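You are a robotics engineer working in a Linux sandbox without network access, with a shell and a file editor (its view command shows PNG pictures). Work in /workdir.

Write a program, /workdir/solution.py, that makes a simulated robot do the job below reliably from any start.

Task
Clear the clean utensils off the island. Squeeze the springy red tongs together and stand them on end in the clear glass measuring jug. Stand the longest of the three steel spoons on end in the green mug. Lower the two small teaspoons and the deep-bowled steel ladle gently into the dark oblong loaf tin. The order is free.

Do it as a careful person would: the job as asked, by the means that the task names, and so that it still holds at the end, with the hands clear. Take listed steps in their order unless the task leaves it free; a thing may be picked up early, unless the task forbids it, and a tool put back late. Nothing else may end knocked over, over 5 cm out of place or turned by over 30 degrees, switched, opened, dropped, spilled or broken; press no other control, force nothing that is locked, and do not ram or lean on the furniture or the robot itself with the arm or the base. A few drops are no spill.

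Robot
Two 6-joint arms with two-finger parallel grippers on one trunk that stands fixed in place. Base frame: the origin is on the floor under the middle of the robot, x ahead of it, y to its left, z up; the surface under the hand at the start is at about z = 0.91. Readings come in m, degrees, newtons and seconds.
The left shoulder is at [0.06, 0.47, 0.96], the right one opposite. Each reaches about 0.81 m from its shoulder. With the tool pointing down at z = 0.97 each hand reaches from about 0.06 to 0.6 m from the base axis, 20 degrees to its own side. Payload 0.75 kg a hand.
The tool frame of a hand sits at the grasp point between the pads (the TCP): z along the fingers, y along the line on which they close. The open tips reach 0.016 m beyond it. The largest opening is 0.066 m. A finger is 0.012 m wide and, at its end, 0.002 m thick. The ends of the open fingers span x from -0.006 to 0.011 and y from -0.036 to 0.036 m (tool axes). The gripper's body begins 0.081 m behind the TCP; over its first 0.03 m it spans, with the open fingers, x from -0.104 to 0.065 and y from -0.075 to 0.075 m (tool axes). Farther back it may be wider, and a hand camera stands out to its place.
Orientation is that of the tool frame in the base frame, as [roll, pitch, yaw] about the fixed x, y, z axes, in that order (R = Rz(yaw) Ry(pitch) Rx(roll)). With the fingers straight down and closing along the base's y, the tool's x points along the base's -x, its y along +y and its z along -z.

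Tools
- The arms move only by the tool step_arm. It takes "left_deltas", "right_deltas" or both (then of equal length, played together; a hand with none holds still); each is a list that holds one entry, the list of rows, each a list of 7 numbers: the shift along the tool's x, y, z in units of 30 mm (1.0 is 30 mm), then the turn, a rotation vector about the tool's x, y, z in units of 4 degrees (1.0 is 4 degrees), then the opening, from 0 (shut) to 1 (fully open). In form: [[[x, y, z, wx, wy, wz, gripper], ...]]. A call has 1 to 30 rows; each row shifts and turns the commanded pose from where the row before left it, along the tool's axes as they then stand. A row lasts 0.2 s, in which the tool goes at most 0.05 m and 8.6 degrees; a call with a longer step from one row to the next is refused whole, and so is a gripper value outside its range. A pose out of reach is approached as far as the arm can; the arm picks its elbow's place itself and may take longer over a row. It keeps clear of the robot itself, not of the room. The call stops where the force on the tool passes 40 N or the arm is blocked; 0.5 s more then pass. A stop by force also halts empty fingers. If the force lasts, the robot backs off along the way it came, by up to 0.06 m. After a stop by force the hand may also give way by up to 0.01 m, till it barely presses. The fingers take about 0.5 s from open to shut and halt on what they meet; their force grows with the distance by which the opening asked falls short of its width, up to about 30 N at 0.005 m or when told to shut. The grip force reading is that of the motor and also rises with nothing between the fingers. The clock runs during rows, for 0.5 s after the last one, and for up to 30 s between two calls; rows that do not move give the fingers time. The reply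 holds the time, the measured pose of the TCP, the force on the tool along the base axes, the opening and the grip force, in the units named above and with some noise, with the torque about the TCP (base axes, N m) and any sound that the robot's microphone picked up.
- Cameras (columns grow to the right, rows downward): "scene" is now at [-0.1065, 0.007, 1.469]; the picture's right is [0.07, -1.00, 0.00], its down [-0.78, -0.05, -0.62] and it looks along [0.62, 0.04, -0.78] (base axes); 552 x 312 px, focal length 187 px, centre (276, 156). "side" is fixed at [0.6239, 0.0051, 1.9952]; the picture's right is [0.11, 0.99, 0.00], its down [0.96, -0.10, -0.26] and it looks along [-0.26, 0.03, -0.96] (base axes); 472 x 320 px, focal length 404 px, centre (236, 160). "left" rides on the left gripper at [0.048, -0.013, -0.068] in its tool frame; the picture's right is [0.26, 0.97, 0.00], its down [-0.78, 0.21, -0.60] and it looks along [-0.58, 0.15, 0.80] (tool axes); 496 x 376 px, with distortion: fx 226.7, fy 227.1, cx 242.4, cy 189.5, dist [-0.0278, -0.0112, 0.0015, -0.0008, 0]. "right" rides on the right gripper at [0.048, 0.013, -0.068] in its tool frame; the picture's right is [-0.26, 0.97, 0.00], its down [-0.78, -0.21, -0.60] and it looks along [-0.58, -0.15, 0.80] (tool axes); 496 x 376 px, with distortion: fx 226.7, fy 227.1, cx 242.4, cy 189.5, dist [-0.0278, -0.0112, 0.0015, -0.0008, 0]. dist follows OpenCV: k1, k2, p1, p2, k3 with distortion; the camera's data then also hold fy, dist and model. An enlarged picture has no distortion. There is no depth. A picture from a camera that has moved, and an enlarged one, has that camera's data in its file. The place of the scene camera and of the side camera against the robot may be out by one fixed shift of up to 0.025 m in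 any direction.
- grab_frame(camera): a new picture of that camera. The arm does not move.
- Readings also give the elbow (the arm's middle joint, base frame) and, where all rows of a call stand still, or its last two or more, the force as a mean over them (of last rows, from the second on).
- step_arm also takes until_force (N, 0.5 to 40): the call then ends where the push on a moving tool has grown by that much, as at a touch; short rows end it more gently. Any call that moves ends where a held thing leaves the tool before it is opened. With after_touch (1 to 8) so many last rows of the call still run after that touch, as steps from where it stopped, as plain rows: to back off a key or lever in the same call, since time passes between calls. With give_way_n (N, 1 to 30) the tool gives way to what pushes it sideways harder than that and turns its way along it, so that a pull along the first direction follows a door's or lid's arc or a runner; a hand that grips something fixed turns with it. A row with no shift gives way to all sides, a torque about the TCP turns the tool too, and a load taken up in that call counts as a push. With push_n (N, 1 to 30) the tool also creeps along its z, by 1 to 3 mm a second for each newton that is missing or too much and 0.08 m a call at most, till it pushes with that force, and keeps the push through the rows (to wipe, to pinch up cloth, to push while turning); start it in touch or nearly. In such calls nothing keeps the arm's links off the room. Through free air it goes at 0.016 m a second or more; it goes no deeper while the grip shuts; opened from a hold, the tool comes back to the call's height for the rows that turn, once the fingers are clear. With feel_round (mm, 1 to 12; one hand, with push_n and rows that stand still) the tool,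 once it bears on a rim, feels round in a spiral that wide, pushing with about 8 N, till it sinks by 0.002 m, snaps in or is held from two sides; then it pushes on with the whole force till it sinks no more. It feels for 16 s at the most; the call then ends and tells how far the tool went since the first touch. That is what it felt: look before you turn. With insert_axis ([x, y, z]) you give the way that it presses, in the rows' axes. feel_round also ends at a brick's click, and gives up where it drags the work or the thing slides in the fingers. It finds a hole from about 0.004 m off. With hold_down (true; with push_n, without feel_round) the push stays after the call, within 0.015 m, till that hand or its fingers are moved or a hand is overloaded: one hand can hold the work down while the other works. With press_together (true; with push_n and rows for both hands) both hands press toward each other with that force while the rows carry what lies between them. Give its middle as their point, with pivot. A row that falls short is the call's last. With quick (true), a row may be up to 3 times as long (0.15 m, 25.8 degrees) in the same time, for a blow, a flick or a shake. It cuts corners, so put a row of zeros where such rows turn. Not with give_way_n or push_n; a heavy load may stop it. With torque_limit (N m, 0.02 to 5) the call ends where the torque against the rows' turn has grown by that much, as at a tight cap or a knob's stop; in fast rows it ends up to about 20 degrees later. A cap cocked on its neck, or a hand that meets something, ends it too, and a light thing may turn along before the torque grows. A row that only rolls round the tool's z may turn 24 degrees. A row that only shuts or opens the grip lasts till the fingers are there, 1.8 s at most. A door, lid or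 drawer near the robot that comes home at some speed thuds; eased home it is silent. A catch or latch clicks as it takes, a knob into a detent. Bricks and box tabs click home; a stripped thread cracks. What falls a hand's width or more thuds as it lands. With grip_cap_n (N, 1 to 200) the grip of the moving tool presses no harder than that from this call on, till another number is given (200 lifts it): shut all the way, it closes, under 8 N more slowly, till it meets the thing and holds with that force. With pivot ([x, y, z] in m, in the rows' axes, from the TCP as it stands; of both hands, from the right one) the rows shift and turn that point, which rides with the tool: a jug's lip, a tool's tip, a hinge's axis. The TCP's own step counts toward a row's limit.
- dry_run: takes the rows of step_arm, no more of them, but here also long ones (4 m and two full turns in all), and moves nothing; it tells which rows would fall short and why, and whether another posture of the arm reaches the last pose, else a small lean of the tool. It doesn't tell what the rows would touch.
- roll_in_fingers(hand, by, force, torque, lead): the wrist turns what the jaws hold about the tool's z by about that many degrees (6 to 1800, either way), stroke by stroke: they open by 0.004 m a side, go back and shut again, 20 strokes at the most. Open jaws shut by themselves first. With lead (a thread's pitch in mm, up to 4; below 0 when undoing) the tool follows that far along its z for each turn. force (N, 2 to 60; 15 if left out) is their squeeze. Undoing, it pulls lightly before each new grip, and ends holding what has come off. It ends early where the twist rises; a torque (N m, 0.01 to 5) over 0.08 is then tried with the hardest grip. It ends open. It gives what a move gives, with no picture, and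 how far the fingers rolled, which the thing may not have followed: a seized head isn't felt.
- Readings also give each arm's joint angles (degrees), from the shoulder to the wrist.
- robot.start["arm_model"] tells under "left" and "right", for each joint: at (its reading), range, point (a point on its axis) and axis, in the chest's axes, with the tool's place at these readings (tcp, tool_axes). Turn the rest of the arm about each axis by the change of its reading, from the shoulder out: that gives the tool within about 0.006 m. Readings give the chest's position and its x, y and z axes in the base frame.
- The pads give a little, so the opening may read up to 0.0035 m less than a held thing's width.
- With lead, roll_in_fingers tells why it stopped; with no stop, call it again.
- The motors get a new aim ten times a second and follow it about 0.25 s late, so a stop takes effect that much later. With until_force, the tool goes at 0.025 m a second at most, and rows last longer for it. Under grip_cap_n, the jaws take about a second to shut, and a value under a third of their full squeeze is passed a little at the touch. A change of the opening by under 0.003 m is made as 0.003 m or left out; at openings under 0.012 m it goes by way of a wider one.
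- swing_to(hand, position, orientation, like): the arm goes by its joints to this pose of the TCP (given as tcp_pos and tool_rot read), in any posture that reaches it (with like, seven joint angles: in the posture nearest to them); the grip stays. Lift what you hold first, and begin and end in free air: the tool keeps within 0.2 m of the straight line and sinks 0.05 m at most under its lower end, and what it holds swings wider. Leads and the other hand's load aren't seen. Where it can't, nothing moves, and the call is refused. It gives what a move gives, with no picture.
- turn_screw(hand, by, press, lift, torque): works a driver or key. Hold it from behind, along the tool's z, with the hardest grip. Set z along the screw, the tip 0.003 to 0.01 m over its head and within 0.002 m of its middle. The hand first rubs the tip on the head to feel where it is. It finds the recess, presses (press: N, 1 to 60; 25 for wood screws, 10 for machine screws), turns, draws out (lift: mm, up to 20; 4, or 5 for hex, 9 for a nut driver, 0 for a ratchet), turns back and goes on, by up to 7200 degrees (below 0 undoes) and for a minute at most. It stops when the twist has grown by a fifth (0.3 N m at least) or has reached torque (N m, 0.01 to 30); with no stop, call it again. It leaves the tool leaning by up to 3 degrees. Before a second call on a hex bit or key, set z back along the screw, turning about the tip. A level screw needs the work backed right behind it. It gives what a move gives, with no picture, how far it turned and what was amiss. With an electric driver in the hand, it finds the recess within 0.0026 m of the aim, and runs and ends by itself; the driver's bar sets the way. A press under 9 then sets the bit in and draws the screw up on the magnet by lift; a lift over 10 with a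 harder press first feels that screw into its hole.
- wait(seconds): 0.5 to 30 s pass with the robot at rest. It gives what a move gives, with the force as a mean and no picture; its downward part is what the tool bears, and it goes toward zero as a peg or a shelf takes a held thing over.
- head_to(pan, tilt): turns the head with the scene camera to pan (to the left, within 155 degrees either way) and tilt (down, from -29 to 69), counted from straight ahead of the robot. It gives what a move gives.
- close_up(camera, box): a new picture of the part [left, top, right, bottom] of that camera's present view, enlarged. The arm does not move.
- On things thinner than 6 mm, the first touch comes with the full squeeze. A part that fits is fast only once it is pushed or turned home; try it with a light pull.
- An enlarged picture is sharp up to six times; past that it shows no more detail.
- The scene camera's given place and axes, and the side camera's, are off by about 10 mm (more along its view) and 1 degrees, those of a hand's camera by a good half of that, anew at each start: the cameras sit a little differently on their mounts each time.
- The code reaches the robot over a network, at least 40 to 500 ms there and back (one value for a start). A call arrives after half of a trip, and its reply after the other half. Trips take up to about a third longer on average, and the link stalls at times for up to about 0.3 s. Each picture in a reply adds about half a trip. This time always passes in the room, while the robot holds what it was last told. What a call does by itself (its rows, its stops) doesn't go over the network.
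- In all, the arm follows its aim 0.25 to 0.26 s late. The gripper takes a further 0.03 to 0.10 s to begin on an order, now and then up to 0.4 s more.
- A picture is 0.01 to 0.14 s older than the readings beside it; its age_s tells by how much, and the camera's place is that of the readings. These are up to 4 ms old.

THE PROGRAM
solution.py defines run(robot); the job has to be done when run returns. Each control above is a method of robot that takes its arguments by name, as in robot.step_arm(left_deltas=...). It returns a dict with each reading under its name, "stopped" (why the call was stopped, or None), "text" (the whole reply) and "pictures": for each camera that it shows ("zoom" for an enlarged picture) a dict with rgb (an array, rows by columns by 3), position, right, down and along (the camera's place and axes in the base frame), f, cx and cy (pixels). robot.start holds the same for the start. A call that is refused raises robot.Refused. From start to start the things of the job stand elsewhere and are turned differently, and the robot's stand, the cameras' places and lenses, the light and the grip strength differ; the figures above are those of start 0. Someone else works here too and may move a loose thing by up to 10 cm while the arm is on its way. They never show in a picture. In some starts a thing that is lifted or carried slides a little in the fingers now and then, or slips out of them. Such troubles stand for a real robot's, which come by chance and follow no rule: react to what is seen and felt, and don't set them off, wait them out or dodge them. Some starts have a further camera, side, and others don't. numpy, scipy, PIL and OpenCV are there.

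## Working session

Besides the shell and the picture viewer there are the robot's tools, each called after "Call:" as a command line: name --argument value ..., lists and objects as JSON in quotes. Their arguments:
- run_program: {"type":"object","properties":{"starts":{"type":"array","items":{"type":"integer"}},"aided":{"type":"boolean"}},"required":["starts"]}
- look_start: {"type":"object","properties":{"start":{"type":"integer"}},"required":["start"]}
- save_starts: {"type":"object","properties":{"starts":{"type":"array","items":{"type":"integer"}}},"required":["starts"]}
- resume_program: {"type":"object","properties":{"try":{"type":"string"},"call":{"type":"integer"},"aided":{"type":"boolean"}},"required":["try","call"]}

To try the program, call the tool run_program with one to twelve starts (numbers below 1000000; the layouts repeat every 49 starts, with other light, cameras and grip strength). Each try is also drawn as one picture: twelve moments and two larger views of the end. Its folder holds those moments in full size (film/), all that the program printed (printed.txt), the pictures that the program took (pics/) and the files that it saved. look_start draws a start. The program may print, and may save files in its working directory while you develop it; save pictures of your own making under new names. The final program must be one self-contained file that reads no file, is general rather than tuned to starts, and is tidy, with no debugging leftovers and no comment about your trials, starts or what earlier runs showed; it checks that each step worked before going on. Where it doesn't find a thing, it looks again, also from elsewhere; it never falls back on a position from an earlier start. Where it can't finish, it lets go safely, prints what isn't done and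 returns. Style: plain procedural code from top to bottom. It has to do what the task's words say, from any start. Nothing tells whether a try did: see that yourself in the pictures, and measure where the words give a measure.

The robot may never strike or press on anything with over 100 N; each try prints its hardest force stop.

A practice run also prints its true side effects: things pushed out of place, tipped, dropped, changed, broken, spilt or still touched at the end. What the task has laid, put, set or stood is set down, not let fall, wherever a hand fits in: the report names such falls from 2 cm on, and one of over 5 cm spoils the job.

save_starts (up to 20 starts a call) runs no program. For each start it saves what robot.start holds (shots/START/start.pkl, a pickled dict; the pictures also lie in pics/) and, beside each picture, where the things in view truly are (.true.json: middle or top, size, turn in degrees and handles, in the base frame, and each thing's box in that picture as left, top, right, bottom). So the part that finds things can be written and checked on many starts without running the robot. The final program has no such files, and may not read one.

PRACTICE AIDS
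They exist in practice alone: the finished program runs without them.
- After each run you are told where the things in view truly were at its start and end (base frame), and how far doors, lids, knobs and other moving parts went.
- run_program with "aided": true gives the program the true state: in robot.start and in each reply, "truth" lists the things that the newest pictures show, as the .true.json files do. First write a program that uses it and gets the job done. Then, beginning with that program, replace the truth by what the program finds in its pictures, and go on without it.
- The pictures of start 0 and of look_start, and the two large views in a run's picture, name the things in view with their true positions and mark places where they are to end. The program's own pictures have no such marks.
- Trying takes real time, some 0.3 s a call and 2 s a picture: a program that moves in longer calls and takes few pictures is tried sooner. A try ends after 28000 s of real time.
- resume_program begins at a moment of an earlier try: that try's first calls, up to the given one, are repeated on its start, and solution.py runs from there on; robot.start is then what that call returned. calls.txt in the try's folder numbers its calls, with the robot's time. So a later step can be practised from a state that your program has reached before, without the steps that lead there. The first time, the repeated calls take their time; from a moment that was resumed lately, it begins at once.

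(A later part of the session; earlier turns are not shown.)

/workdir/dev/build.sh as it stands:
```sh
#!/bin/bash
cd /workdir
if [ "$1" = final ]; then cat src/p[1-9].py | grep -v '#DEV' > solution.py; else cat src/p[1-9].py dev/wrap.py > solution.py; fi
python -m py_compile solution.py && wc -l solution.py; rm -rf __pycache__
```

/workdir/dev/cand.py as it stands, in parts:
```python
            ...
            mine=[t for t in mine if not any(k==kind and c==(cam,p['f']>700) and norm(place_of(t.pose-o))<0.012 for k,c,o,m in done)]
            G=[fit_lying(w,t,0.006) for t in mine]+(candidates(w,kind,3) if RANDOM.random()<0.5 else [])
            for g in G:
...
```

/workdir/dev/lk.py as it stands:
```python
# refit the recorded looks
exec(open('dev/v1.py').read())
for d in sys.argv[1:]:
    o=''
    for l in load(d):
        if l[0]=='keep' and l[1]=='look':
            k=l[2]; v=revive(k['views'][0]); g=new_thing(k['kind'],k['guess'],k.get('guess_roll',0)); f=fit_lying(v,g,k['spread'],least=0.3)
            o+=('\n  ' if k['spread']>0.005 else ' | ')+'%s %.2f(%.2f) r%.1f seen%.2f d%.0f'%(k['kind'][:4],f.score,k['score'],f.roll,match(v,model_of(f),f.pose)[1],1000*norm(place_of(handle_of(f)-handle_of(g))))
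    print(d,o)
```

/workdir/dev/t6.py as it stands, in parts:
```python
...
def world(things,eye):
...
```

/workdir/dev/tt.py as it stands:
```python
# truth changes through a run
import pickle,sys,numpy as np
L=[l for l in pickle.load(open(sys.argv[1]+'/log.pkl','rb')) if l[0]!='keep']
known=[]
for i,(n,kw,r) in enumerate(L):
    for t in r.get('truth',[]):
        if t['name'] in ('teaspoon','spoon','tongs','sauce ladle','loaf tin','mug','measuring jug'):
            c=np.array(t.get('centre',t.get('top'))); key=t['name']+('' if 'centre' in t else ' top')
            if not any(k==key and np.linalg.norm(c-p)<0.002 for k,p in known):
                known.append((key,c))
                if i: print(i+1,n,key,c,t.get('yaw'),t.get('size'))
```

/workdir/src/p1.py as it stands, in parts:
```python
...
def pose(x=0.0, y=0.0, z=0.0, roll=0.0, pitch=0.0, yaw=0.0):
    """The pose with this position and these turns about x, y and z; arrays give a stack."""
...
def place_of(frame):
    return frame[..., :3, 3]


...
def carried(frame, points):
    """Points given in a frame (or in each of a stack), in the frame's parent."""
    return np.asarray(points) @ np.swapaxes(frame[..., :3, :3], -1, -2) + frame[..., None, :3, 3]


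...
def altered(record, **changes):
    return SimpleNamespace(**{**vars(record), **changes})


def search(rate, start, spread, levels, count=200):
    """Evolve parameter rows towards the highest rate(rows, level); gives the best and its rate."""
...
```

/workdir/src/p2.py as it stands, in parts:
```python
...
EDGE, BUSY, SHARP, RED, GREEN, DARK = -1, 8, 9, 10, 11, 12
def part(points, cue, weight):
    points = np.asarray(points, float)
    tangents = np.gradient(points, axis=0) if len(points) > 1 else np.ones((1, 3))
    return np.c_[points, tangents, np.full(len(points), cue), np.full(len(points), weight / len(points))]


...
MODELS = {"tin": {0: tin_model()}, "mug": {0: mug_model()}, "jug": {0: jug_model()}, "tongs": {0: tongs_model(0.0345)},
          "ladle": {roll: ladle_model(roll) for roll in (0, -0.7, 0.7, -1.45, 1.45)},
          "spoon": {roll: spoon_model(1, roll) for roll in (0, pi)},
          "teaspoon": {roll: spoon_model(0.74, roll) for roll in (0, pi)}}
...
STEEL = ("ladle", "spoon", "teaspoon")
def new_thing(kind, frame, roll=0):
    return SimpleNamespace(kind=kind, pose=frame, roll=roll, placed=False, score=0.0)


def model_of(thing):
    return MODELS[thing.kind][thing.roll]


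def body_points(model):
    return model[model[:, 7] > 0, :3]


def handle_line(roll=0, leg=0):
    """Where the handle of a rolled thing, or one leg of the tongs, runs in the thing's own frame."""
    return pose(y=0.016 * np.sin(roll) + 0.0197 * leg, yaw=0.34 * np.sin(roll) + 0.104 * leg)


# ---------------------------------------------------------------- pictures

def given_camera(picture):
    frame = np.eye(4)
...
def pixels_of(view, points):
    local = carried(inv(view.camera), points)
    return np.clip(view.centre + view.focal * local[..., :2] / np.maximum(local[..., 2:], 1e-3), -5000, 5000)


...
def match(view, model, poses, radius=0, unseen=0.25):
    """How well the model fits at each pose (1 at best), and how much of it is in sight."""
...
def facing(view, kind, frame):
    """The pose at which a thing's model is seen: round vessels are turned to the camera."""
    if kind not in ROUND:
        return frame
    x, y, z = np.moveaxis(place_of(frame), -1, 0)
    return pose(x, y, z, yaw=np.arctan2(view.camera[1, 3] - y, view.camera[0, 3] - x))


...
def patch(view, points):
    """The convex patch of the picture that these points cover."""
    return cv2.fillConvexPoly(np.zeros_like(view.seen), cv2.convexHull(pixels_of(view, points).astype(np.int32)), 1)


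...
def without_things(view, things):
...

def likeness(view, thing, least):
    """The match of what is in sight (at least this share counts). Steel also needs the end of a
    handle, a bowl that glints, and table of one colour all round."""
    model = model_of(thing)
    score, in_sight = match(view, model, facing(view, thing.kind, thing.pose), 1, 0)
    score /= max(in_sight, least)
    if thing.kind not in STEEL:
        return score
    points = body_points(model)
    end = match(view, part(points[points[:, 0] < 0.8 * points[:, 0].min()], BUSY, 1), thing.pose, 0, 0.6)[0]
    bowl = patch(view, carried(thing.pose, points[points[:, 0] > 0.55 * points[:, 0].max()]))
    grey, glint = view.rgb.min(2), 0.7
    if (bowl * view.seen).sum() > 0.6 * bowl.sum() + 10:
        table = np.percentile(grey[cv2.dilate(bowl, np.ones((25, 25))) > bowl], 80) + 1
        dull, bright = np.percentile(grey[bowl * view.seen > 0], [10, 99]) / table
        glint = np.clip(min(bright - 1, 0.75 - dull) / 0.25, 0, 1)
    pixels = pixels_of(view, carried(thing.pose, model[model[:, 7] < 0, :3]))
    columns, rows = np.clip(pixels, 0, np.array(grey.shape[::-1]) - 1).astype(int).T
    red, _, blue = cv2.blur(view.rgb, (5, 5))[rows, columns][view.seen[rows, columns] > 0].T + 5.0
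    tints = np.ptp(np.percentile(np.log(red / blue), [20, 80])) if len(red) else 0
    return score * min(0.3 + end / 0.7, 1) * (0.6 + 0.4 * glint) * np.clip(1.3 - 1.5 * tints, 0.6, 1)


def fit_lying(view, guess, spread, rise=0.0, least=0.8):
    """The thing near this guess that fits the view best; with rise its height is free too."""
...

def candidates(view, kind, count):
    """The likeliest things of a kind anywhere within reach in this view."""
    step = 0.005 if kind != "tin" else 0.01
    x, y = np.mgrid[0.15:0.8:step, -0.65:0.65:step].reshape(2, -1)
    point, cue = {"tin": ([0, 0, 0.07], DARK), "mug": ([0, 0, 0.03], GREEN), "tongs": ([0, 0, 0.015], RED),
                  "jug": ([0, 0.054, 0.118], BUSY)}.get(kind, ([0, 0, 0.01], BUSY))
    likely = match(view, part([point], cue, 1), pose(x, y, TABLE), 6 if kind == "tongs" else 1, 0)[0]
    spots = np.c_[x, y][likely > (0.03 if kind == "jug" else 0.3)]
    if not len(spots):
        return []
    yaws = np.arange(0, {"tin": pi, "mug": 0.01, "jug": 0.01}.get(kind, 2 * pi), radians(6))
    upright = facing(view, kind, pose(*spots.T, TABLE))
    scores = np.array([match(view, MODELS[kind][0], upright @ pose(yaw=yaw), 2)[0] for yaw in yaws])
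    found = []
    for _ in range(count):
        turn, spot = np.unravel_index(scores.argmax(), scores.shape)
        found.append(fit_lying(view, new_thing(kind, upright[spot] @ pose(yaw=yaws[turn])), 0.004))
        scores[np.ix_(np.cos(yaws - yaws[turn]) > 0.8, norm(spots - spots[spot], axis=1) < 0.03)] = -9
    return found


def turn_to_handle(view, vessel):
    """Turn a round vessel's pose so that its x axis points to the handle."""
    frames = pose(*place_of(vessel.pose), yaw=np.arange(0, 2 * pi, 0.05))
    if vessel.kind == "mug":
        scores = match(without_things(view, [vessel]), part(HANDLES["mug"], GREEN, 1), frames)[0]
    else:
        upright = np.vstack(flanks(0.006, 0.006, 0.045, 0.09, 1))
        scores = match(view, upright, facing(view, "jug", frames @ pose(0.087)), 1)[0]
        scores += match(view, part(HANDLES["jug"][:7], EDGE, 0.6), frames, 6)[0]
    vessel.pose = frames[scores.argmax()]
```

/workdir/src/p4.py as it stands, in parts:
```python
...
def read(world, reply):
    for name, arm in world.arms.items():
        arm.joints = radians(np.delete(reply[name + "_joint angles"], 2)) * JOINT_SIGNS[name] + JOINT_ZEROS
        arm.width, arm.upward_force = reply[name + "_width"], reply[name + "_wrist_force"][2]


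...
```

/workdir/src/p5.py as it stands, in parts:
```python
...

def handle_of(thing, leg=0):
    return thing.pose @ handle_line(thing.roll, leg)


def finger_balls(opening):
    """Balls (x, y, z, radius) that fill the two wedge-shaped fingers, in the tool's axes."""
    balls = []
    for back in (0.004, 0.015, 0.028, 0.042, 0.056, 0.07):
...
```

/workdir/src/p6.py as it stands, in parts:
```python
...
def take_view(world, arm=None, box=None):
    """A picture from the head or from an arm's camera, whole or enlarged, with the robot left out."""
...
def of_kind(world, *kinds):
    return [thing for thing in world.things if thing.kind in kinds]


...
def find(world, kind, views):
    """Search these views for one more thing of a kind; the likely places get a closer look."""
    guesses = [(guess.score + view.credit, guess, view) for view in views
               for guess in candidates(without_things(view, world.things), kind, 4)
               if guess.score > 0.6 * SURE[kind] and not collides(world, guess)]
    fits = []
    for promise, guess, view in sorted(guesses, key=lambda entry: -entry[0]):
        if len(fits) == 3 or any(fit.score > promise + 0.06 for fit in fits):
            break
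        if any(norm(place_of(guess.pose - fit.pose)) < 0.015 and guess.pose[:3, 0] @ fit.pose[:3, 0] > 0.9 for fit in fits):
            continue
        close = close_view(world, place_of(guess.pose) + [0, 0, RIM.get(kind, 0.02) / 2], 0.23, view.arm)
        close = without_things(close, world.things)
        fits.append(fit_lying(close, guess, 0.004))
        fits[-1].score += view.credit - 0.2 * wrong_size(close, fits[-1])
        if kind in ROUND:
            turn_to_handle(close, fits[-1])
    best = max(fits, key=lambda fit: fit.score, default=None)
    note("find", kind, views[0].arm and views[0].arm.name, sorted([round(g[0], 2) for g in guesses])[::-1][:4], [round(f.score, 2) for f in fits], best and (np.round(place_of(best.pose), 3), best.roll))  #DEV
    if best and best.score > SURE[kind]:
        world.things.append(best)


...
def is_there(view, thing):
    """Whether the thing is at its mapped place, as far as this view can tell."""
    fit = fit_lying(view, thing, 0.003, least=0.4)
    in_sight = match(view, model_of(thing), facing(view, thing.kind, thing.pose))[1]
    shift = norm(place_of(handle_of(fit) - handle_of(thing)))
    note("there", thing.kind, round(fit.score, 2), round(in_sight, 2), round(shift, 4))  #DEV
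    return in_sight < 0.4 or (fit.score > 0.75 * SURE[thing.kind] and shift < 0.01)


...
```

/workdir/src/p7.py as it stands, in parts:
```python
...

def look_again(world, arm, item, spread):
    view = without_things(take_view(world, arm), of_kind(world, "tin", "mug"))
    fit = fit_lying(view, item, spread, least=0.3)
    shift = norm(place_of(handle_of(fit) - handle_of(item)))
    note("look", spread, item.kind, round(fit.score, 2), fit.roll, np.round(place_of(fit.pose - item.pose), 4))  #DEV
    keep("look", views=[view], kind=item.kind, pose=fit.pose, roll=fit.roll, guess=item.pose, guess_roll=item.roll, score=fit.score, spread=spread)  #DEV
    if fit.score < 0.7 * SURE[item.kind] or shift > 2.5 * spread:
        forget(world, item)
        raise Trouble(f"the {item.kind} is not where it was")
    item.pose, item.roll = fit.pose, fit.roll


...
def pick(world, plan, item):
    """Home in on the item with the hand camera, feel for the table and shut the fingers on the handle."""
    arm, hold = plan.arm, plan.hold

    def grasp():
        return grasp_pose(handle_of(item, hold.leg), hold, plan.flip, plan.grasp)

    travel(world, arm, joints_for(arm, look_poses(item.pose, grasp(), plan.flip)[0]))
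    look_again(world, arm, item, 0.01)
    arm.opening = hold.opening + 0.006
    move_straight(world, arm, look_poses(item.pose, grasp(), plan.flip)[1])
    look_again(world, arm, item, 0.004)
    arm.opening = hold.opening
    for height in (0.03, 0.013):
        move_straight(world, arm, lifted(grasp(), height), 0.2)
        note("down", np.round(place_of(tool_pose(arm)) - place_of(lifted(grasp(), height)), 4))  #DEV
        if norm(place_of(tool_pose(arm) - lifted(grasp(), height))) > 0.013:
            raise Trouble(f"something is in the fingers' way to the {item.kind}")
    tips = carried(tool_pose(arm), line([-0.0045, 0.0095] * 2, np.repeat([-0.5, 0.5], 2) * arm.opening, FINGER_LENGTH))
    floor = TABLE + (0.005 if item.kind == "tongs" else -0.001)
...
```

View /workdir/dev/m.png

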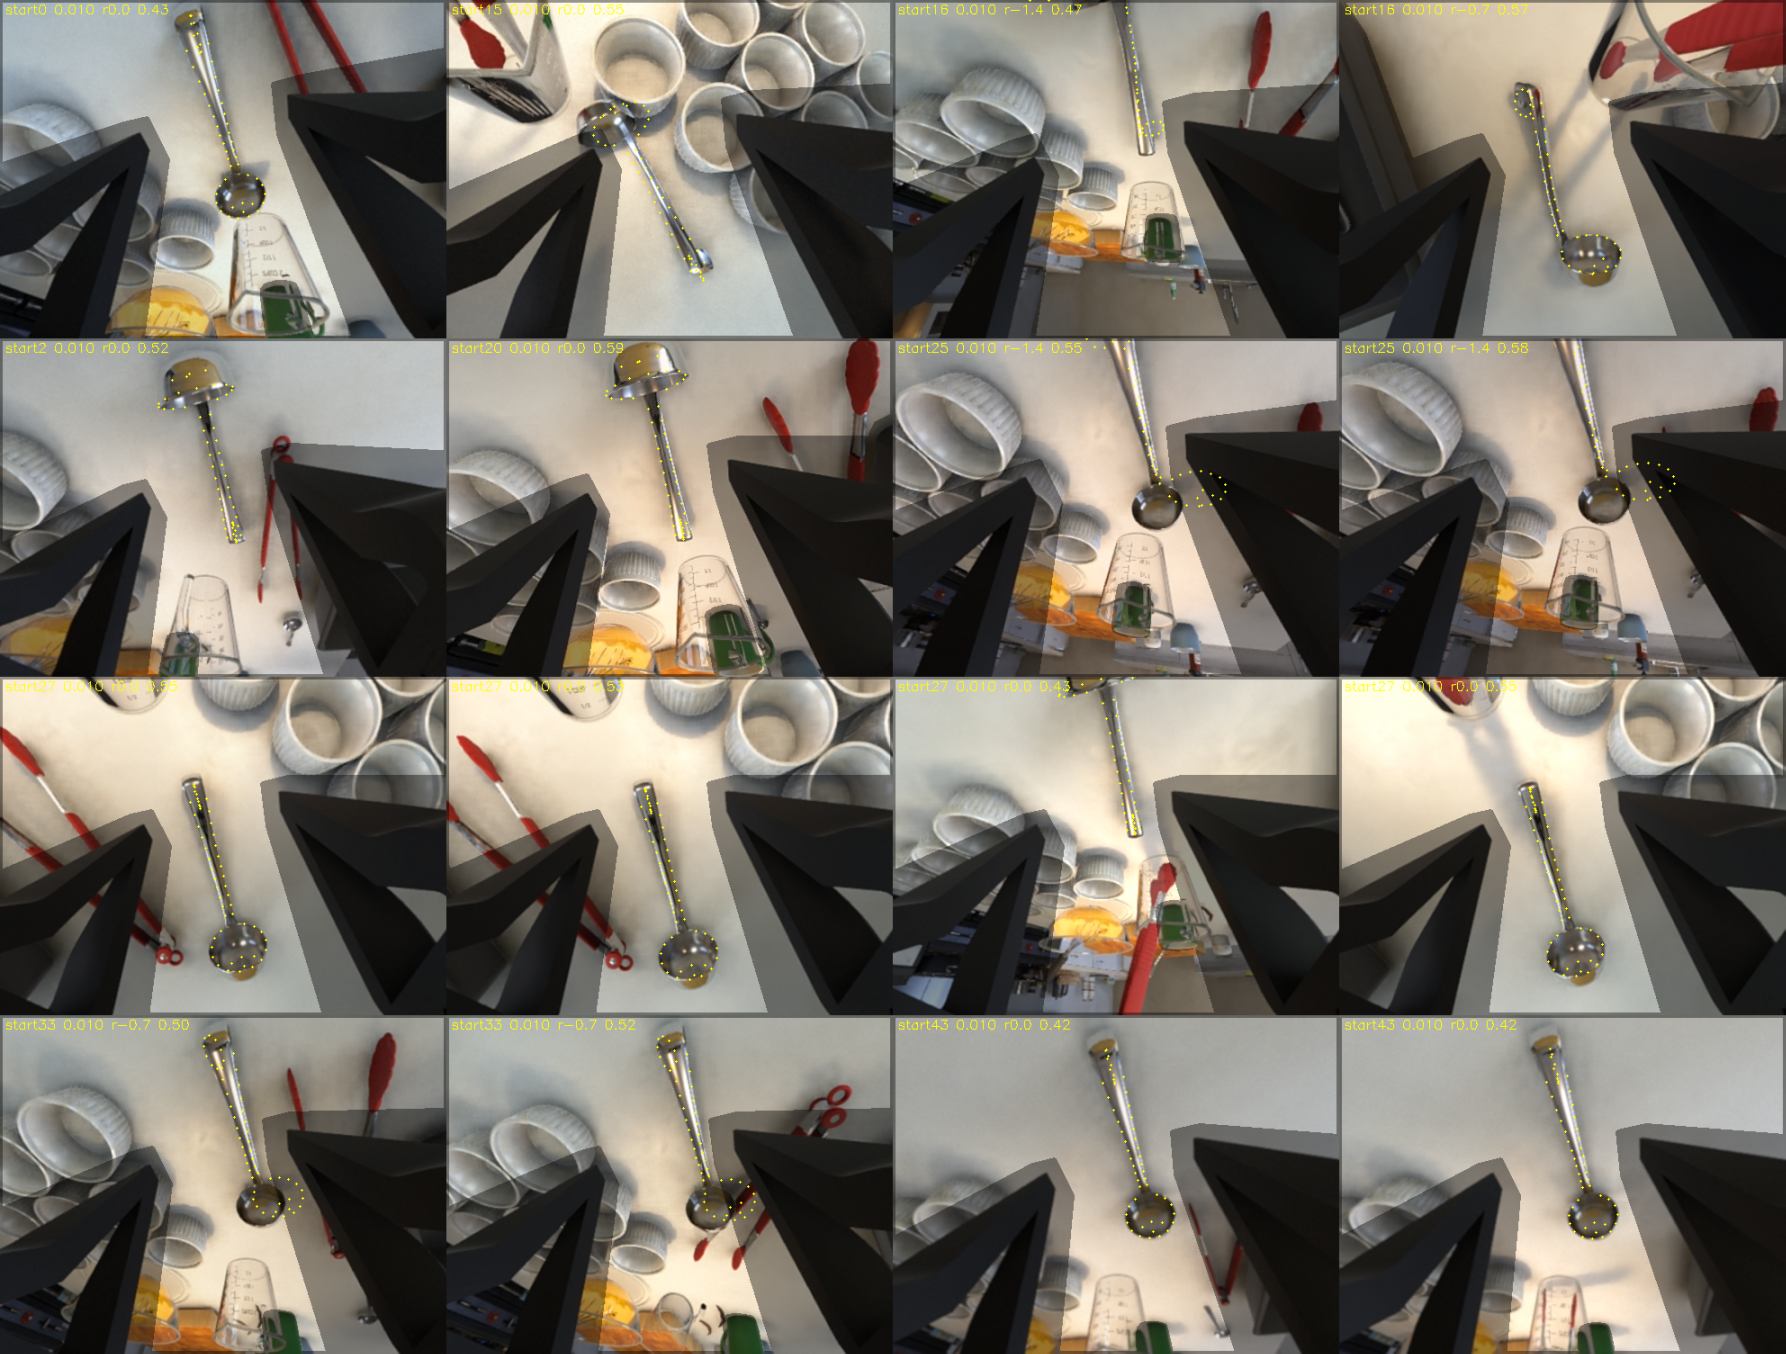

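```bash
cd /workdir && export OMP_NUM_THREADS=1 OPENBLAS_NUM_THREADS=1 && python - <<'E'
s=open('src/p2.py').read()
a=s.index("def likeness"); b=s.index("def turn_to_handle")
s=s[:a]+'''def fit_lying(view, guess, spread, rise=0.0, least=0.8, keep_roll=False):
    """The thing near this guess that fits the view best; with rise its height is free too.
    Its score is the match of what is in sight, of which at least the given share counts."""
    reach = view.focal * spread / norm(place_of(guess.pose) - place_of(view.camera))
    levels = [min(radius, int(reach * 0.7) + 1) for radius in (6, 6, 3, 3, 1, 1, 1, 1, 0, 0)]
    fits = []
    for roll in [guess.roll] if keep_roll else MODELS[guess.kind]:
        model, start = MODELS[guess.kind][roll], handle_of(guess) @ inv(handle_line(roll))
        ray = place_of(inv(start) @ view.camera)

        def poses(rows):
            x, y, yaw, z = np.moveaxis(rows, -1, 0)
            return start @ pose(x + z * ray[0] / ray[2], y + z * ray[1] / ray[2], z, yaw=yaw)

        def rate(rows, radius):
            return match(view, model, facing(view, guess.kind, poses(rows)), radius)[0]

        wider = spread + 0.004 * (roll != guess.roll)
        best = search(rate, np.zeros(4), [wider, wider, wider * 9, rise], levels, 300)[0]
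        fits.append((rate(best, 1) - 0.05 * (roll != 0), new_thing(guess.kind, poses(best), roll)))
    fit = max(fits, key=lambda entry: entry[0])[1]
    score, in_sight = match(view, model_of(fit), facing(view, fit.kind, fit.pose), 1, 0)
    return altered(fit, score=score / max(in_sight, least))


def identify(view, guess):
    """Fit a thing that isn't mapped yet. To pass for steel it also needs the end of a handle,
    a bowl that glints, and table of one colour all round."""
    fit = fit_lying(view, guess, 0.004)
    if fit.kind not in STEEL:
        return fit
    model = model_of(fit)
    points = body_points(model)
    end = match(view, part(points[points[:, 0] < 0.8 * points[:, 0].min()], BUSY, 1), fit.pose, 0, 0.6)[0]
    bowl = patch(view, carried(fit.pose, points[points[:, 0] > 0.55 * points[:, 0].max()]))
    grey, glint = view.rgb.min(2), 0.7
    if (bowl * view.seen).sum() > 0.6 * bowl.sum() + 10:
        table = np.percentile(grey[cv2.dilate(bowl, np.ones((25, 25))) > bowl], 80) + 1
        dull, bright = np.percentile(grey[bowl * view.seen > 0], [10, 99]) / table
        glint = np.clip(min(bright - 1, 0.75 - dull) / 0.25, 0, 1)
    pixels = pixels_of(view, carried(fit.pose, model[model[:, 7] < 0, :3]))
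    columns, rows = np.clip(pixels, 0, np.array(grey.shape[::-1]) - 1).astype(int).T
    red, _, blue = cv2.blur(view.rgb, (5, 5))[rows, columns][view.seen[rows, columns] > 0].T + 5.0
    tints = np.ptp(np.percentile(np.log(red / blue), [20, 80])) if len(red) else 0
    fit.score *= min(0.3 + end / 0.7, 1) * (0.6 + 0.4 * glint) * np.clip(1.3 - 1.5 * tints, 0.6, 1)
    return altered(fit, score=fit.score - 0.04 * (fit.roll != 0))


def wrong_size(view, fit):
    """Whether a spoon of the other size, with its bowl in the same place, fits better."""
    if fit.kind not in ("spoon", "teaspoon"):
        return False
    kind, offset = ("teaspoon", 0.0165) if fit.kind == "spoon" else ("spoon", -0.0165)
    return identify(view, new_thing(kind, fit.pose @ pose(offset), fit.roll)).score > fit.score


'''+s[s.index("def candidates"):b].replace("fit_lying(view, new_thing(kind, upright[spot] @ pose(yaw=yaws[turn])), 0.004)","identify(view, new_thing(kind, upright[spot] @ pose(yaw=yaws[turn])))")+s[b:]
s=s.replace('''

# ---------------------------------------------------------------- pictures''','''

def handle_of(thing, leg=0):
    return thing.pose @ handle_line(thing.roll, leg)


# ---------------------------------------------------------------- pictures''')
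open('src/p2.py','w').write(s)
s=open('src/p5.py').read()
s=s.replace('''def handle_of(thing, leg=0):
    return thing.pose @ handle_line(thing.roll, leg)


''','')
open('src/p5.py','w').write(s)
s=open('src/p6.py').read()
s=s.replace("fits.append(fit_lying(close, guess, 0.004))","fits.append(identify(close, guess))")
s=s.replace("fit = fit_lying(view, thing, 0.003, least=0.4)","fit = fit_lying(view, thing, 0.003, least=0.4, keep_roll=True)")
open('src/p6.py','w').write(s)
s=open('src/p7.py').read()
s=s.replace('''def look_again(world, arm, item, spread):
    view = without_things(take_view(world, arm), of_kind(world, "tin", "mug"))
    fit = fit_lying(view, item, spread, least=0.3)
''','''def look_again(world, arm, item, near):
    others = [thing for thing in world.things if thing is not item and thing.kind != "jug"]
    view, spread = without_things(take_view(world, arm), others), 0.004 if near else 0.01
    fit = fit_lying(view, item, spread, least=0.3, keep_roll=near)
''').replace("look_again(world, arm, item, 0.01)","look_again(world, arm, item, near=False)").replace("look_again(world, arm, item, 0.004)","look_again(world, arm, item, near=True)")
open('src/p7.py','w').write(s)
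s=open('dev/lk.py').read()
s=s.replace("g=new_thing(k['kind'],k['guess'],k.get('guess_roll',0)); f=fit_lying(v,g,k['spread'],least=0.3)","g=new_thing(k['kind'],k['guess'],k.get('guess_roll',0)) if k['spread']>0.005 else f; f=fit_lying(v,g,k['spread'],least=0.3,keep_roll=k['spread']<0.005)")
open('dev/lk.py','w').write(s)
s=open('dev/cand.py').read()
s=s.replace("G=[fit_lying(w,t,0.006) for t in mine]","G=[identify(w,fit_lying(w,t,0.008)) for t in mine]")
open('dev/cand.py','w').write(s)
E
(python dev/lk.py runs/008_start{0,15,16,2,20} > /tmp/a.txt 2>&1 & python dev/lk.py runs/008_start{25,27,33,41,43} > /tmp/b.txt 2>&1; wait); cat /tmp/a.txt /tmp/b.txt | awk '/^runs/ || /ladl/ || /r3/ || / 0\.[0-4]/ || /d[0-9][0-9]/'
```

```text
runs/008_start0 
  ladl 0.71(0.28) r0.0 seen1.00 d5 | ladl 0.64(0.20) r0.0 seen0.69 d3
  ladl 0.73(0.29) r0.0 seen1.00 d4 | ladl 0.68(0.21) r0.0 seen0.69 d1
  ladl 0.69(0.28) r0.0 seen1.00 d4 | ladl 0.67(0.28) r0.0 seen0.69 d1
runs/008_start15 
  ladl 0.71(0.52) r0.0 seen1.00 d3 | ladl 0.27(0.17) r0.0 seen0.21 d34
  ladl 0.54(0.39) r0.0 seen0.92 d11 | ladl 0.61(0.31) r0.0 seen0.53 d8
runs/008_start16 
  ladl 0.66(0.23) r0.0 seen0.74 d6
  ladl 0.67(0.45) r0.0 seen1.00 d5 | ladl 0.65(0.35) r0.0 seen0.70 d3
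  teas 0.40(0.13) r0.0 seen0.57 d5
  teas 0.48(0.17) r0.0 seen1.00 d10
  tong 0.77(0.69) r0.0 seen0.96 d3 | tong 0.70(0.38) r0.0 seen0.25 d11
  ladl 0.70(0.29) r-0.7 seen1.00 d8 | ladl 0.62(0.31) r-0.7 seen0.78 d1
  teas 0.51(0.11) r3.1 seen0.54 d92
  teas 0.35(0.12) r0.0 seen0.63 d55
  teas 0.36(0.13) r0.0 seen0.63 d55
runs/008_start2 
  ladl 0.52(0.36) r0.0 seen1.00 d8 | ladl 0.72(0.37) r0.0 seen0.56 d2
  tong 0.64(0.52) r0.0 seen0.92 d2 | tong 0.37(0.35) r0.0 seen0.80 d21
runs/008_start20 
  teas 0.77(0.56) r0.0 seen1.00 d1 | teas 0.19(0.04) r0.0 seen0.50 d64
  ladl 0.59(0.44) r0.0 seen1.00 d2 | ladl 0.82(0.39) r0.0 seen0.53 d4
  teas 0.41(0.20) r0.0 seen1.00 d9
  teas 0.39(0.10) r0.0 seen0.86 d31
runs/008_start25 
  ladl 0.70(0.28) r0.0 seen0.89 d2 | ladl 0.67(0.20) r0.0 seen0.69 d3
  ladl 0.66(0.22) r0.0 seen0.78 d3
  ladl 0.71(0.51) r0.0 seen1.00 d5 | ladl 0.71(0.35) r0.0 seen0.56 d9
runs/008_start27 
  ladl 0.67(0.38) r0.0 seen1.00 d14 | ladl 0.62(0.19) r0.0 seen0.69 d3
  ladl 0.69(0.35) r0.0 seen1.00 d13 | ladl 0.62(0.18) r0.0 seen0.69 d2
  ladl 0.67(0.24) r0.0 seen0.77 d13
  ladl 0.66(0.35) r0.0 seen1.00 d13 | ladl 0.63(0.19) r0.0 seen0.70 d4
runs/008_start33 
  ladl 0.72(0.29) r0.0 seen0.92 d12 | ladl 0.66(0.20) r0.0 seen0.72 d1
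  ladl 0.72(0.29) r0.0 seen0.92 d12 | ladl 0.63(0.19) r0.0 seen0.72 d4
  ladl 0.71(0.30) r0.0 seen0.90 d12 | ladl 0.63(0.19) r0.0 seen0.72 d2
  ladl 0.69(0.30) r0.0 seen0.90 d12 | ladl 0.64(0.20) r0.0 seen0.70 d2
runs/008_start41 
  teas 0.69(0.47) r0.0 seen1.00 d2 | teas 0.34(0.15) r0.0 seen0.76 d21
  ladl 0.71(0.50) r0.0 seen1.00 d3 | ladl 0.78(0.44) r0.0 seen0.56 d9
runs/008_start43 
  ladl 0.69(0.28) r0.0 seen1.00 d8 | ladl 0.56(0.21) r0.0 seen0.78 d5
  ladl 0.68(0.28) r0.0 seen1.00 d10 | ladl 0.56(0.21) r0.0 seen0.78 d3
  ladl 0.71(0.29) r0.0 seen1.00 d10 | ladl 0.56(0.19) r0.0 seen0.77 d4
  ladl 0.69(0.28) r0.0 seen1.00 d10 | ladl 0.55(0.19) r0.0 seen0.80 d3
```

```bash
cd /workdir && export OMP_NUM_THREADS=1 OPENBLAS_NUM_THREADS=1 && sed -i 's/if fit.score < 0.7 \* SURE\[item.kind\] or shift/if fit.score < 0.45 or shift/' src/p7.py && (python dev/fake.py 0 'runs/008_*' > /tmp/a.txt 2>&1 & python dev/fake.py 1 'runs/008_*' > /tmp/b.txt 2>&1; wait); cat /tmp/a.txt /tmp/b.txt; dev/build.sh
```

```text
0 31s missing [] err [2.4 2.8 3.5 5.2 3.2 1.5 2.3 1.2] yaw [   0.5   -0.9 -173.1    0.3   -0.4   -0.1   -0.9] score [77 88 92 65 61 74 67 76] []
16 34s missing [] err [1.1 1.1 1.6 1.1 1.4 0.4 1.2 0.9] yaw [ 17.    2.7 175.5   0.6   0.7   0.9   1.3] score [73 90 89 57 57 60 71 68] [-1.45]
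20 31s missing [] err [1.8 1.7 1.3 3.7 2.  1.8 2.  1.4] yaw [ -1.2   1.  -16.5  -1.1  -0.6  -0.9  -1.1] score [78 88 49 62 61 80 65 72] []
27 32s missing [] err [2.3 4.7 1.1 3.5 4.7 1.7 2.4 2.9] yaw [  -1.2   -0.8 -164.5   -1.7   -0.5   -0.6    0.1] score [78 88 87 56 63 75 71 61] []
41 30s missing [] err [3.9 3.3 1.3 4.6 1.8 1.4 0.7 3. ] yaw [  -5.4   -0.5 -179.2   -0.3    0.5   -0.     0.6] score [75 88 93 59 64 66 74 64] []
15 30s missing [] err [2.6 1.5 1.4 0.7 3.5 0.3 1.7 1. ] yaw [  -0.8   -0.3 -178.8    2.3    0.2    0.4    0. ] score [75 87 89 62 59 61 68 69] []
2 33s missing [] err [3.2 1.3 1.  2.6 3.2 1.2 1.3 0.2] yaw [  -4.1    0.8 -173.4   -0.3    1.1    0.8   -0.1] score [76 89 81 65 65 74 72 64] []
25 33s missing [] err [2.9 1.3 2.2 4.6 2.5 1.7 1.5 1.1] yaw [ -11.7    0.  -167.3    1.2   -1.1   -0.6   -0.5] score [74 88 72 60 63 68 72 71] []
33 32s missing [] err [3.6 1.3 3.  4.8 1.7 1.6 0.7 0.9] yaw [  30.    -0.1 -172.5    0.2   -1.1   -0.6   -0.8] score [67 91 82 59 62 70 70 69] []
43 29s missing [] err [1.5 1.8 3.8 3.5 1.5 2.1 2.1 2.2] yaw [ 16.    0.8 -48.    3.2   0.   -0.   -0. ] score [76 92 44 63 65 73 64 73] []
1406 solution.py
```

```bash
cd /workdir && export OMP_NUM_THREADS=1 OPENBLAS_NUM_THREADS=1 && python - <<'E'
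s=open('src/p2.py').read()
s=s.replace("def identify(view, guess):","def identify(view, guess, keep_roll):").replace("    fit = fit_lying(view, guess, 0.004)\n","    fit = fit_lying(view, guess, 0.004, keep_roll=keep_roll)\n")
s=s.replace("fit.pose @ pose(offset), fit.roll)).score","fit.pose @ pose(offset), fit.roll), True).score")
s=s.replace("def candidates(view, kind, count):","def candidates(view, kind, count, keep_roll=True):").replace("@ pose(yaw=yaws[turn]))))","@ pose(yaw=yaws[turn])), keep_roll))")
open('src/p2.py','w').write(s)
s=open('src/p6.py').read()
s=s.replace('''    guesses = [(guess.score + view.credit, guess, view) for view in views
               for guess in candidates(without_things(view, world.things), kind, 4)''','''    undisturbed = not world.last_seen
    guesses = [(guess.score + view.credit, guess, view) for view in views
               for guess in candidates(without_things(view, world.things), kind, 4, undisturbed)''').replace("identify(close, guess)","identify(close, guess, undisturbed)")
open('src/p6.py','w').write(s)
E
dev/build.sh; grep -n "candidates\|identify" solution.py; cat dev/sm.sh
```

```text
1407 solution.py
428:def identify(view, guess, keep_roll):
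456:    return identify(view, new_thing(kind, fit.pose @ pose(offset), fit.roll), True).score > fit.score
459:def candidates(view, kind, count, keep_roll=True):
475:        found.append(identify(view, new_thing(kind, upright[spot] @ pose(yaw=yaws[turn])), keep_roll))
990:               for guess in candidates(without_things(view, world.things), kind, 4, undisturbed)
1000:        fits.append(identify(close, guess, undisturbed))
1013:    guesses = [guess for view in world.first_views for guess in candidates(view, "tin", 2)]
#!/bin/bash
# summary of notes
for d in "$@"; do echo "== $d"; grep -E 'TROUBLE|STOP|lost|shift|Error|find.*(left|right)' $d/notes.txt | cut -c1-170; done
```

Call:
run_program --starts '[0,33,16]' --aided true

```text
start 0: the program ran to its end; ended at 390 s after 238 calls; force stops 0; side effects: none; picture: runs/009_start0/film.png
truly, at the start (base frame, m): tongs middle [0.419, -0.321, 0.925], turned 94.0 degrees; measuring jug top [0.58, -0.18, 0.917], turned -90.0 degrees; spoon middle [0.39, 0.03, 0.919], turned -90.0 degrees; mug top [0.641, 0.025, 0.917], turned 138.0 degrees; teaspoon middle [0.483, 0.143, 0.917], turned 97.0 degrees; loaf tin middle [0.3, -0.18, 0.945], turned -90.0 degrees; teaspoon middle [0.307, 0.083, 0.917], turned 82.0 degrees; sauce ladle middle [0.532, -0.356, 0.94], turned 72.0 degrees; torch gas knob middle [0.525, 0.595, 1.058], turned to 0.0 degrees (shut 0.0, open 90.0); torch igniter middle [0.514, 0.624, 1.03], slid to -0.0 (shut 0.0, open 0.005); kitchen torch middle [0.535, 0.569, 0.98], turned -70.0 degrees; baked custard middle [0.56, 0.465, 0.934], turned -60.0 degrees; measuring jug middle [0.58, -0.157, 0.969], turned -90.0 degrees; sugar bowl middle [0.545, 0.35, 0.946],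 turned -90.0 degrees; kitchen timer dial middle [0.665, 0.43, 0.958], turned to 0.0 degrees (shut 0.0, open 355.0); kitchen timer middle [0.665, 0.43, 0.927], turned -100.0 degrees
truly, at the end (base frame, m): tongs middle [0.624, -0.186, 1.049], turned -174.0 degrees; measuring jug top [0.58, -0.18, 0.917], turned -90.0 degrees; spoon middle [0.666, 0.016, 0.993], turned 151.0 degrees; mug top [0.641, 0.025, 0.917], turned 138.0 degrees; teaspoon middle [0.283, -0.147, 0.921], turned 81.0 degrees; loaf tin middle [0.31, -0.179, 0.945], turned -97.0 degrees; teaspoon middle [0.324, -0.182, 0.921], turned 107.0 degrees; sauce ladle middle [0.311, -0.181, 0.936], turned 80.0 degrees; torch gas knob middle [0.525, 0.595, 1.058], turned to 0.0 degrees (shut 0.0, open 90.0); kitchen torch middle [0.535, 0.569, 0.98], turned -70.0 degrees; sugar bowl middle [0.545, 0.35, 0.946], turned -90.0 degrees; baked custard middle [0.56, 0.465, 0.934], turned -60.0 degrees
truly, parts that move: torch gas knob turns from 0 (shut) to 90 (open) degrees: 0 at the start, 0 to 0 on the way, 0 at the end; torch igniter slides from 0 (shut) to 5 (open) mm: -0 at the start, -0 to -0 on the way, -0 at the end; kitchen timer dial turns from 0 (shut) to 355 (open) degrees: 0 at the start, 0 to 0 on the way, 0 at the end

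start 33: the program ran to its end; ended at 502 s after 286 calls; force stops 0; side effects: none; picture: runs/009_start33/film.png
truly, at the start (base frame, m): tongs middle [0.508, -0.251, 0.925], turned -89.0 degrees; measuring jug top [0.642, -0.058, 0.917], turned -78.0 degrees; spoon middle [0.423, 0.117, 0.919], turned 93.0 degrees; mug top [0.615, 0.199, 0.917], turned 30.0 degrees; teaspoon middle [0.51, 0.14, 0.917], turned -90.0 degrees; loaf tin middle [0.366, -0.183, 0.945], turned 109.0 degrees; teaspoon middle [0.37, 0.11, 0.917], turned -90.0 degrees; sauce ladle middle [0.58, -0.33, 0.94], turned 90.0 degrees; torch gas knob middle [0.575, 0.645, 1.058], turned to 0.0 degrees (shut 0.0, open 90.0); torch igniter middle [0.564, 0.674, 1.03], slid to -0.0 (shut 0.0, open 0.005); kitchen torch middle [0.585, 0.619, 0.98], turned -70.0 degrees; sugar bowl middle [0.595, 0.4, 0.946], turned -90.0 degrees; baked custard middle [0.61, 0.515, 0.934], turned -60.0 degrees; measuring jug middle [0.637, -0.036, 0.969], turned -78.0 degrees
truly, at the end (base frame, m): tongs middle [0.665, -0.054, 1.053], turned -145.0 degrees; measuring jug top [0.642, -0.058, 0.917], turned -78.0 degrees; spoon middle [0.634, 0.18, 0.992], turned 139.0 degrees; mug top [0.615, 0.199, 0.917], turned 30.0 degrees; teaspoon middle [0.387, -0.175, 0.921], turned -86.0 degrees; loaf tin middle [0.366, -0.183, 0.945], turned 109.0 degrees; teaspoon middle [0.343, -0.185, 0.921], turned -83.0 degrees; sauce ladle middle [0.374, -0.179, 0.94], turned 104.0 degrees; torch gas knob middle [0.575, 0.645, 1.058], turned to 0.0 degrees (shut 0.0, open 90.0); sugar bowl middle [0.595, 0.4, 0.946], turned -90.0 degrees; kitchen torch middle [0.585, 0.619, 0.98], turned -70.0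 degrees; baked custard middle [0.61, 0.515, 0.934], turned -60.0 degrees
truly, parts that move: torch gas knob turns from 0 (shut) to 90 (open) degrees: 0 at the start, 0 to 0 on the way, 0 at the end; torch igniter slides from 0 (shut) to 5 (open) mm: -0 at the start, -0 to -0 on the way, -0 at the end; kitchen timer dial turns from 0 (shut) to 355 (open) degrees: 0 at the start, 0 to 0 on the way, 0 at the end
Setback: the teaspoon is not where it was.

start 16: the program ran to its end; ended at 513 s after 280 calls; force stops 0; side effects: none; picture: runs/009_start16/film.png
truly, at the start (base frame, m): tongs middle [0.494, -0.063, 0.925], turned -95.0 degrees; measuring jug top [0.63, 0.07, 0.917], turned -90.0 degrees; spoon middle [0.44, 0.28, 0.919], turned -90.0 degrees; mug top [0.64, 0.254, 0.917], turned 17.0 degrees; teaspoon middle [0.488, 0.478, 0.917], turned -172.0 degrees; loaf tin middle [0.35, 0.07, 0.945], turned -90.0 degrees; teaspoon middle [0.368, 0.331, 0.917], turned -85.0 degrees; sauce ladle middle [0.593, -0.172, 0.94], turned -96.0 degrees; measuring jug middle [0.63, 0.093, 0.969], turned -90.0 degrees; mug middle [0.657, 0.259, 0.957], turned 17.0 degrees
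truly, at the end (base frame, m): tongs middle [0.625, 0.062, 1.053], turned -63.0 degrees; measuring jug top [0.63, 0.07, 0.917], turned -90.0 degrees; spoon middle [0.667, 0.251, 0.992], turned 175.0 degrees; mug top [0.64, 0.254, 0.917], turned 17.0 degrees; teaspoon middle [0.334, 0.074, 0.921], turned 92.0 degrees; loaf tin middle [0.353, 0.073, 0.945], turned -87.0 degrees; teaspoon middle [0.381, 0.078, 0.921], turned -86.0 degrees; sauce ladle middle [0.342, 0.077, 0.942], turned -88.0 degrees
truly, parts that move: kitchen timer dial turns from 0 (shut) to 355 (open) degrees: 0 at the start, 0 to 0 on the way, 0 at the end
Setback: the left arm was stopped in row 7 (left hand): the held thing left the tool; the commanded pose is now the measured one.
Setback: the tongs is not where it was.
```

```bash
cd /workdir && grep -vE ' (sighting|there|down|lower) ' runs/009_start0/notes.txt | cut -c1-170; python dev/tt.py runs/009_start0 | grep -i tin
```

```text
8 level 0.77 0.0005
11 find tin None [(0.77), (0.6), (0.57), (0.53)] [(0.77)] (array([ 0.302, -0.191,  0.91 ]), 0)
14 find mug None [(0.87), (0.87), (0.87), (0.86)] [(0.89), (0.89), (0.88)] (array([0.647, 0.015, 0.91 ]), 0)
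15 find tongs None [(0.85), (0.82), (0.79), (0.5)] [(0.92)] (array([ 0.439, -0.342,  0.91 ]), 0)
18 find jug None [(0.69), (0.69), (0.68), (0.68)] [(0.64), (0.63), (0.64)] (array([ 0.589, -0.192,  0.91 ]), 0)
19 find ladle None [(0.57), (0.44), (0.43), (0.4)] [(0.58)] (array([ 0.533, -0.365,  0.91 ]), 0)
20 find spoon None [(0.68), (0.67)] [(0.74)] (array([0.393, 0.02 , 0.91 ]), 0)
22 find teaspoon None [(0.74), (0.71), (0.67), (0.67)] [(0.73), (0.69)] (array([0.487, 0.134, 0.91 ]), 0)
23 find teaspoon None [(0.67), (0.67), (0.5), (0.5)] [(0.69)] (array([0.309, 0.072, 0.91 ]), 0)
36 arm [ 0.4  0.7 -1.1 -0.3  1.6  1.6] [-0.0002  0.0064  0.0048]
49 arm [ 2.2  0.9 -0.7 -7.1 -1.8  4.1] [0.0017 0.0059 0.0036]
49 plan teaspoon 16.6 7.9 ('left', 1, (0.014), array([23., -3.,  2.]))
56 look 0.01 teaspoon 0.72 0 [-0.001  -0.0036  0.    ]
58 look 0.004 teaspoon 0.75 0 [0.0003 0.0007 0.    ]
63 touch -0.0002 [-0.0008 -0.0014 -0.0012]
64 shut 0.0041 [-0.0004 -0.0001  0.    ]
67 held teaspoon 0 0.0041 1.26 1.11 [ 3. -0. -2.  0.]
67 placing 12.2 [ 0.03   0.011  0.046 -0.046 -0.025]
70 held teaspoon 0 0.0041 0.98 0.94 [-0.  1.  1.  2.]
71 in [-0.0017  0.0014 -0.0071] 1.6 0.0041
72 in [ 0.0021 -0.0028  0.0118] 2.8 0.0041
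73 in [-0.0019  0.0025 -0.0041] 2.9 0.0041
77 relieved 0.0064 1.6
81 inside teaspoon 0.75 [-0.002 -0.001  0.01  -0.021 -0.017]
85 plan teaspoon 2.5 0.6 ('right', 0, (-0.008), array([-11.,  -3.,  -1.]))
92 look 0.01 teaspoon 0.78 0 [-0.0001 -0.0026  0.    ]
94 look 0.004 teaspoon 0.74 0 [-0.0007 -0.0009  0.    ]
100 relieved 0.0046 1.9
100 touch 0.0043 [ 0.0024 -0.0002  0.0033]
101 shut 0.0052 [ 0.0003 -0.0002 -0.001 ]
104 held teaspoon 0 0.0052 1.1 0.96 [ 3.  1.  2. -1.]
104 placing 1.3 [-0.    -0.017  0.004 -0.101 -0.015]
107 held teaspoon 0 0.0052 1.12 0.94 [-2. -3.  7. 11.]
107 placing 1.0 [-0.001 -0.017 -0.003 -0.114 -0.008]
110 held teaspoon 0 0.0052 1.22 1.09 [-0. -1.  3. -1.]
111 in [-0.0005 -0.0001  0.0008] 4.1 0.0052
112 in [-0.0008  0.0003 -0.0019] 4.2 0.0052
113 in [-0.0005 -0.0003  0.001 ] 4.8 0.0052
122 inside teaspoon 0.74 [-0.004 -0.     0.056 -0.017  0.025]
126 plan ladle 0.3 0.0 ('right', 1, (-0.012), array([0., 0., 0.]))
133 look 0.01 ladle 0.73 0 [ 0.0016 -0.0011  0.    ]
135 look 0.004 ladle 0.65 0 [0.001  0.0021 0.    ]
141 relieved 0.0075 8.1
141 touch 0.005 [ 0.0005 -0.0016  0.0042]
142 shut 0.0126 [-0.0011  0.001  -0.0005]
145 held ladle 0 0.0126 1.36 1.19 [-1. -1.  0. -2.]
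145 placing 0.3 [0. 0. 0. 0. 0.]
148 held ladle 0 0.0126 1.09 0.94 [1. 1. 2. 1.]
149 in [-0.0014  0.002  -0.0002] 1.4 0.0126
150 in [ 0.0038 -0.0016  0.0002] 5.5 0.0126
151 in [-0.0037  0.0031 -0.    ] 3.8 0.0126
156 relieved 0.0062 10.1
160 inside ladle 0.51 [ 0.004 -0.024 -0.071  0.037  0.036]
164 plan spoon 9.3 2.2 ('left', 0, (-0.033), array([10.,  4.,  4.]))
171 look 0.01 spoon 0.67 0 [-0.0005 -0.0056  0.    ]
173 look 0.004 spoon 0.79 0 [ 0.0016 -0.0022  0.    ]
178 touch -0.0002 [-0.0029 -0.0035 -0.0013]
179 shut 0.0081 [-0.0006 -0.0004 -0.0006]
182 held spoon 0 0.0078 1.1 0.7 [-8.  2. -4.  1.]
182 placing 13.3 [-0.408  0.258  0.018]
185 held spoon 0 0.0081 0.97 0.65 [-3. -1.  5. -1.]
186 in [ 0.0019 -0.0001 -0.0019] -2.8 0.0081
187 in [-0.0025 -0.0023  0.0015] 4.1 0.0081
188 in [0.0032 0.0041 0.0022] -7.1 0.0081
194 relieved 0.0119 6.1
200 inside spoon 0.66 [-0.241  0.43  -0.315]
203 plan tongs 0.7 0.1 ('right', 1, (-0.018), array([-3.,  0.,  1.]))
210 look 0.01 tongs 0.63 0 [-0.0029  0.0014  0.    ]
212 look 0.004 tongs 0.63 0 [-0.0003  0.0048  0.    ]
216 touch 0.0006 [-0.0007  0.0028  0.0056]
217 shut 0.0115 [ 0.0005 -0.0003  0.    ]
220 held tongs 0 0.0115 1.01 0.97 [ 2.  0. -1. -1.]
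220 placing 0.7 [0.188 0.259 0.   ]
223 held tongs 0 0.0115 0.98 0.89 [-4. -0.  1.  0.]
224 in [ 0.0007 -0.0012  0.0006] 6.7 0.0115
225 in [-0.0005  0.002  -0.0009] -1.0 0.0115
226 in [ 0.0003 -0.0038 -0.0001] 1.9 0.0115
231 relieved 0.0117 4.6
236 inside tongs 0.93 [-0.171  0.068 -0.049]
239 cpu 88.699981963
153 step_arm loaf tin [ 0.313 -0.179  0.945] -96.0 [0.25, 0.13, 0.07]
157 step_arm loaf tin [ 0.31  -0.179  0.945] -97.0 [0.25, 0.13, 0.07]
```

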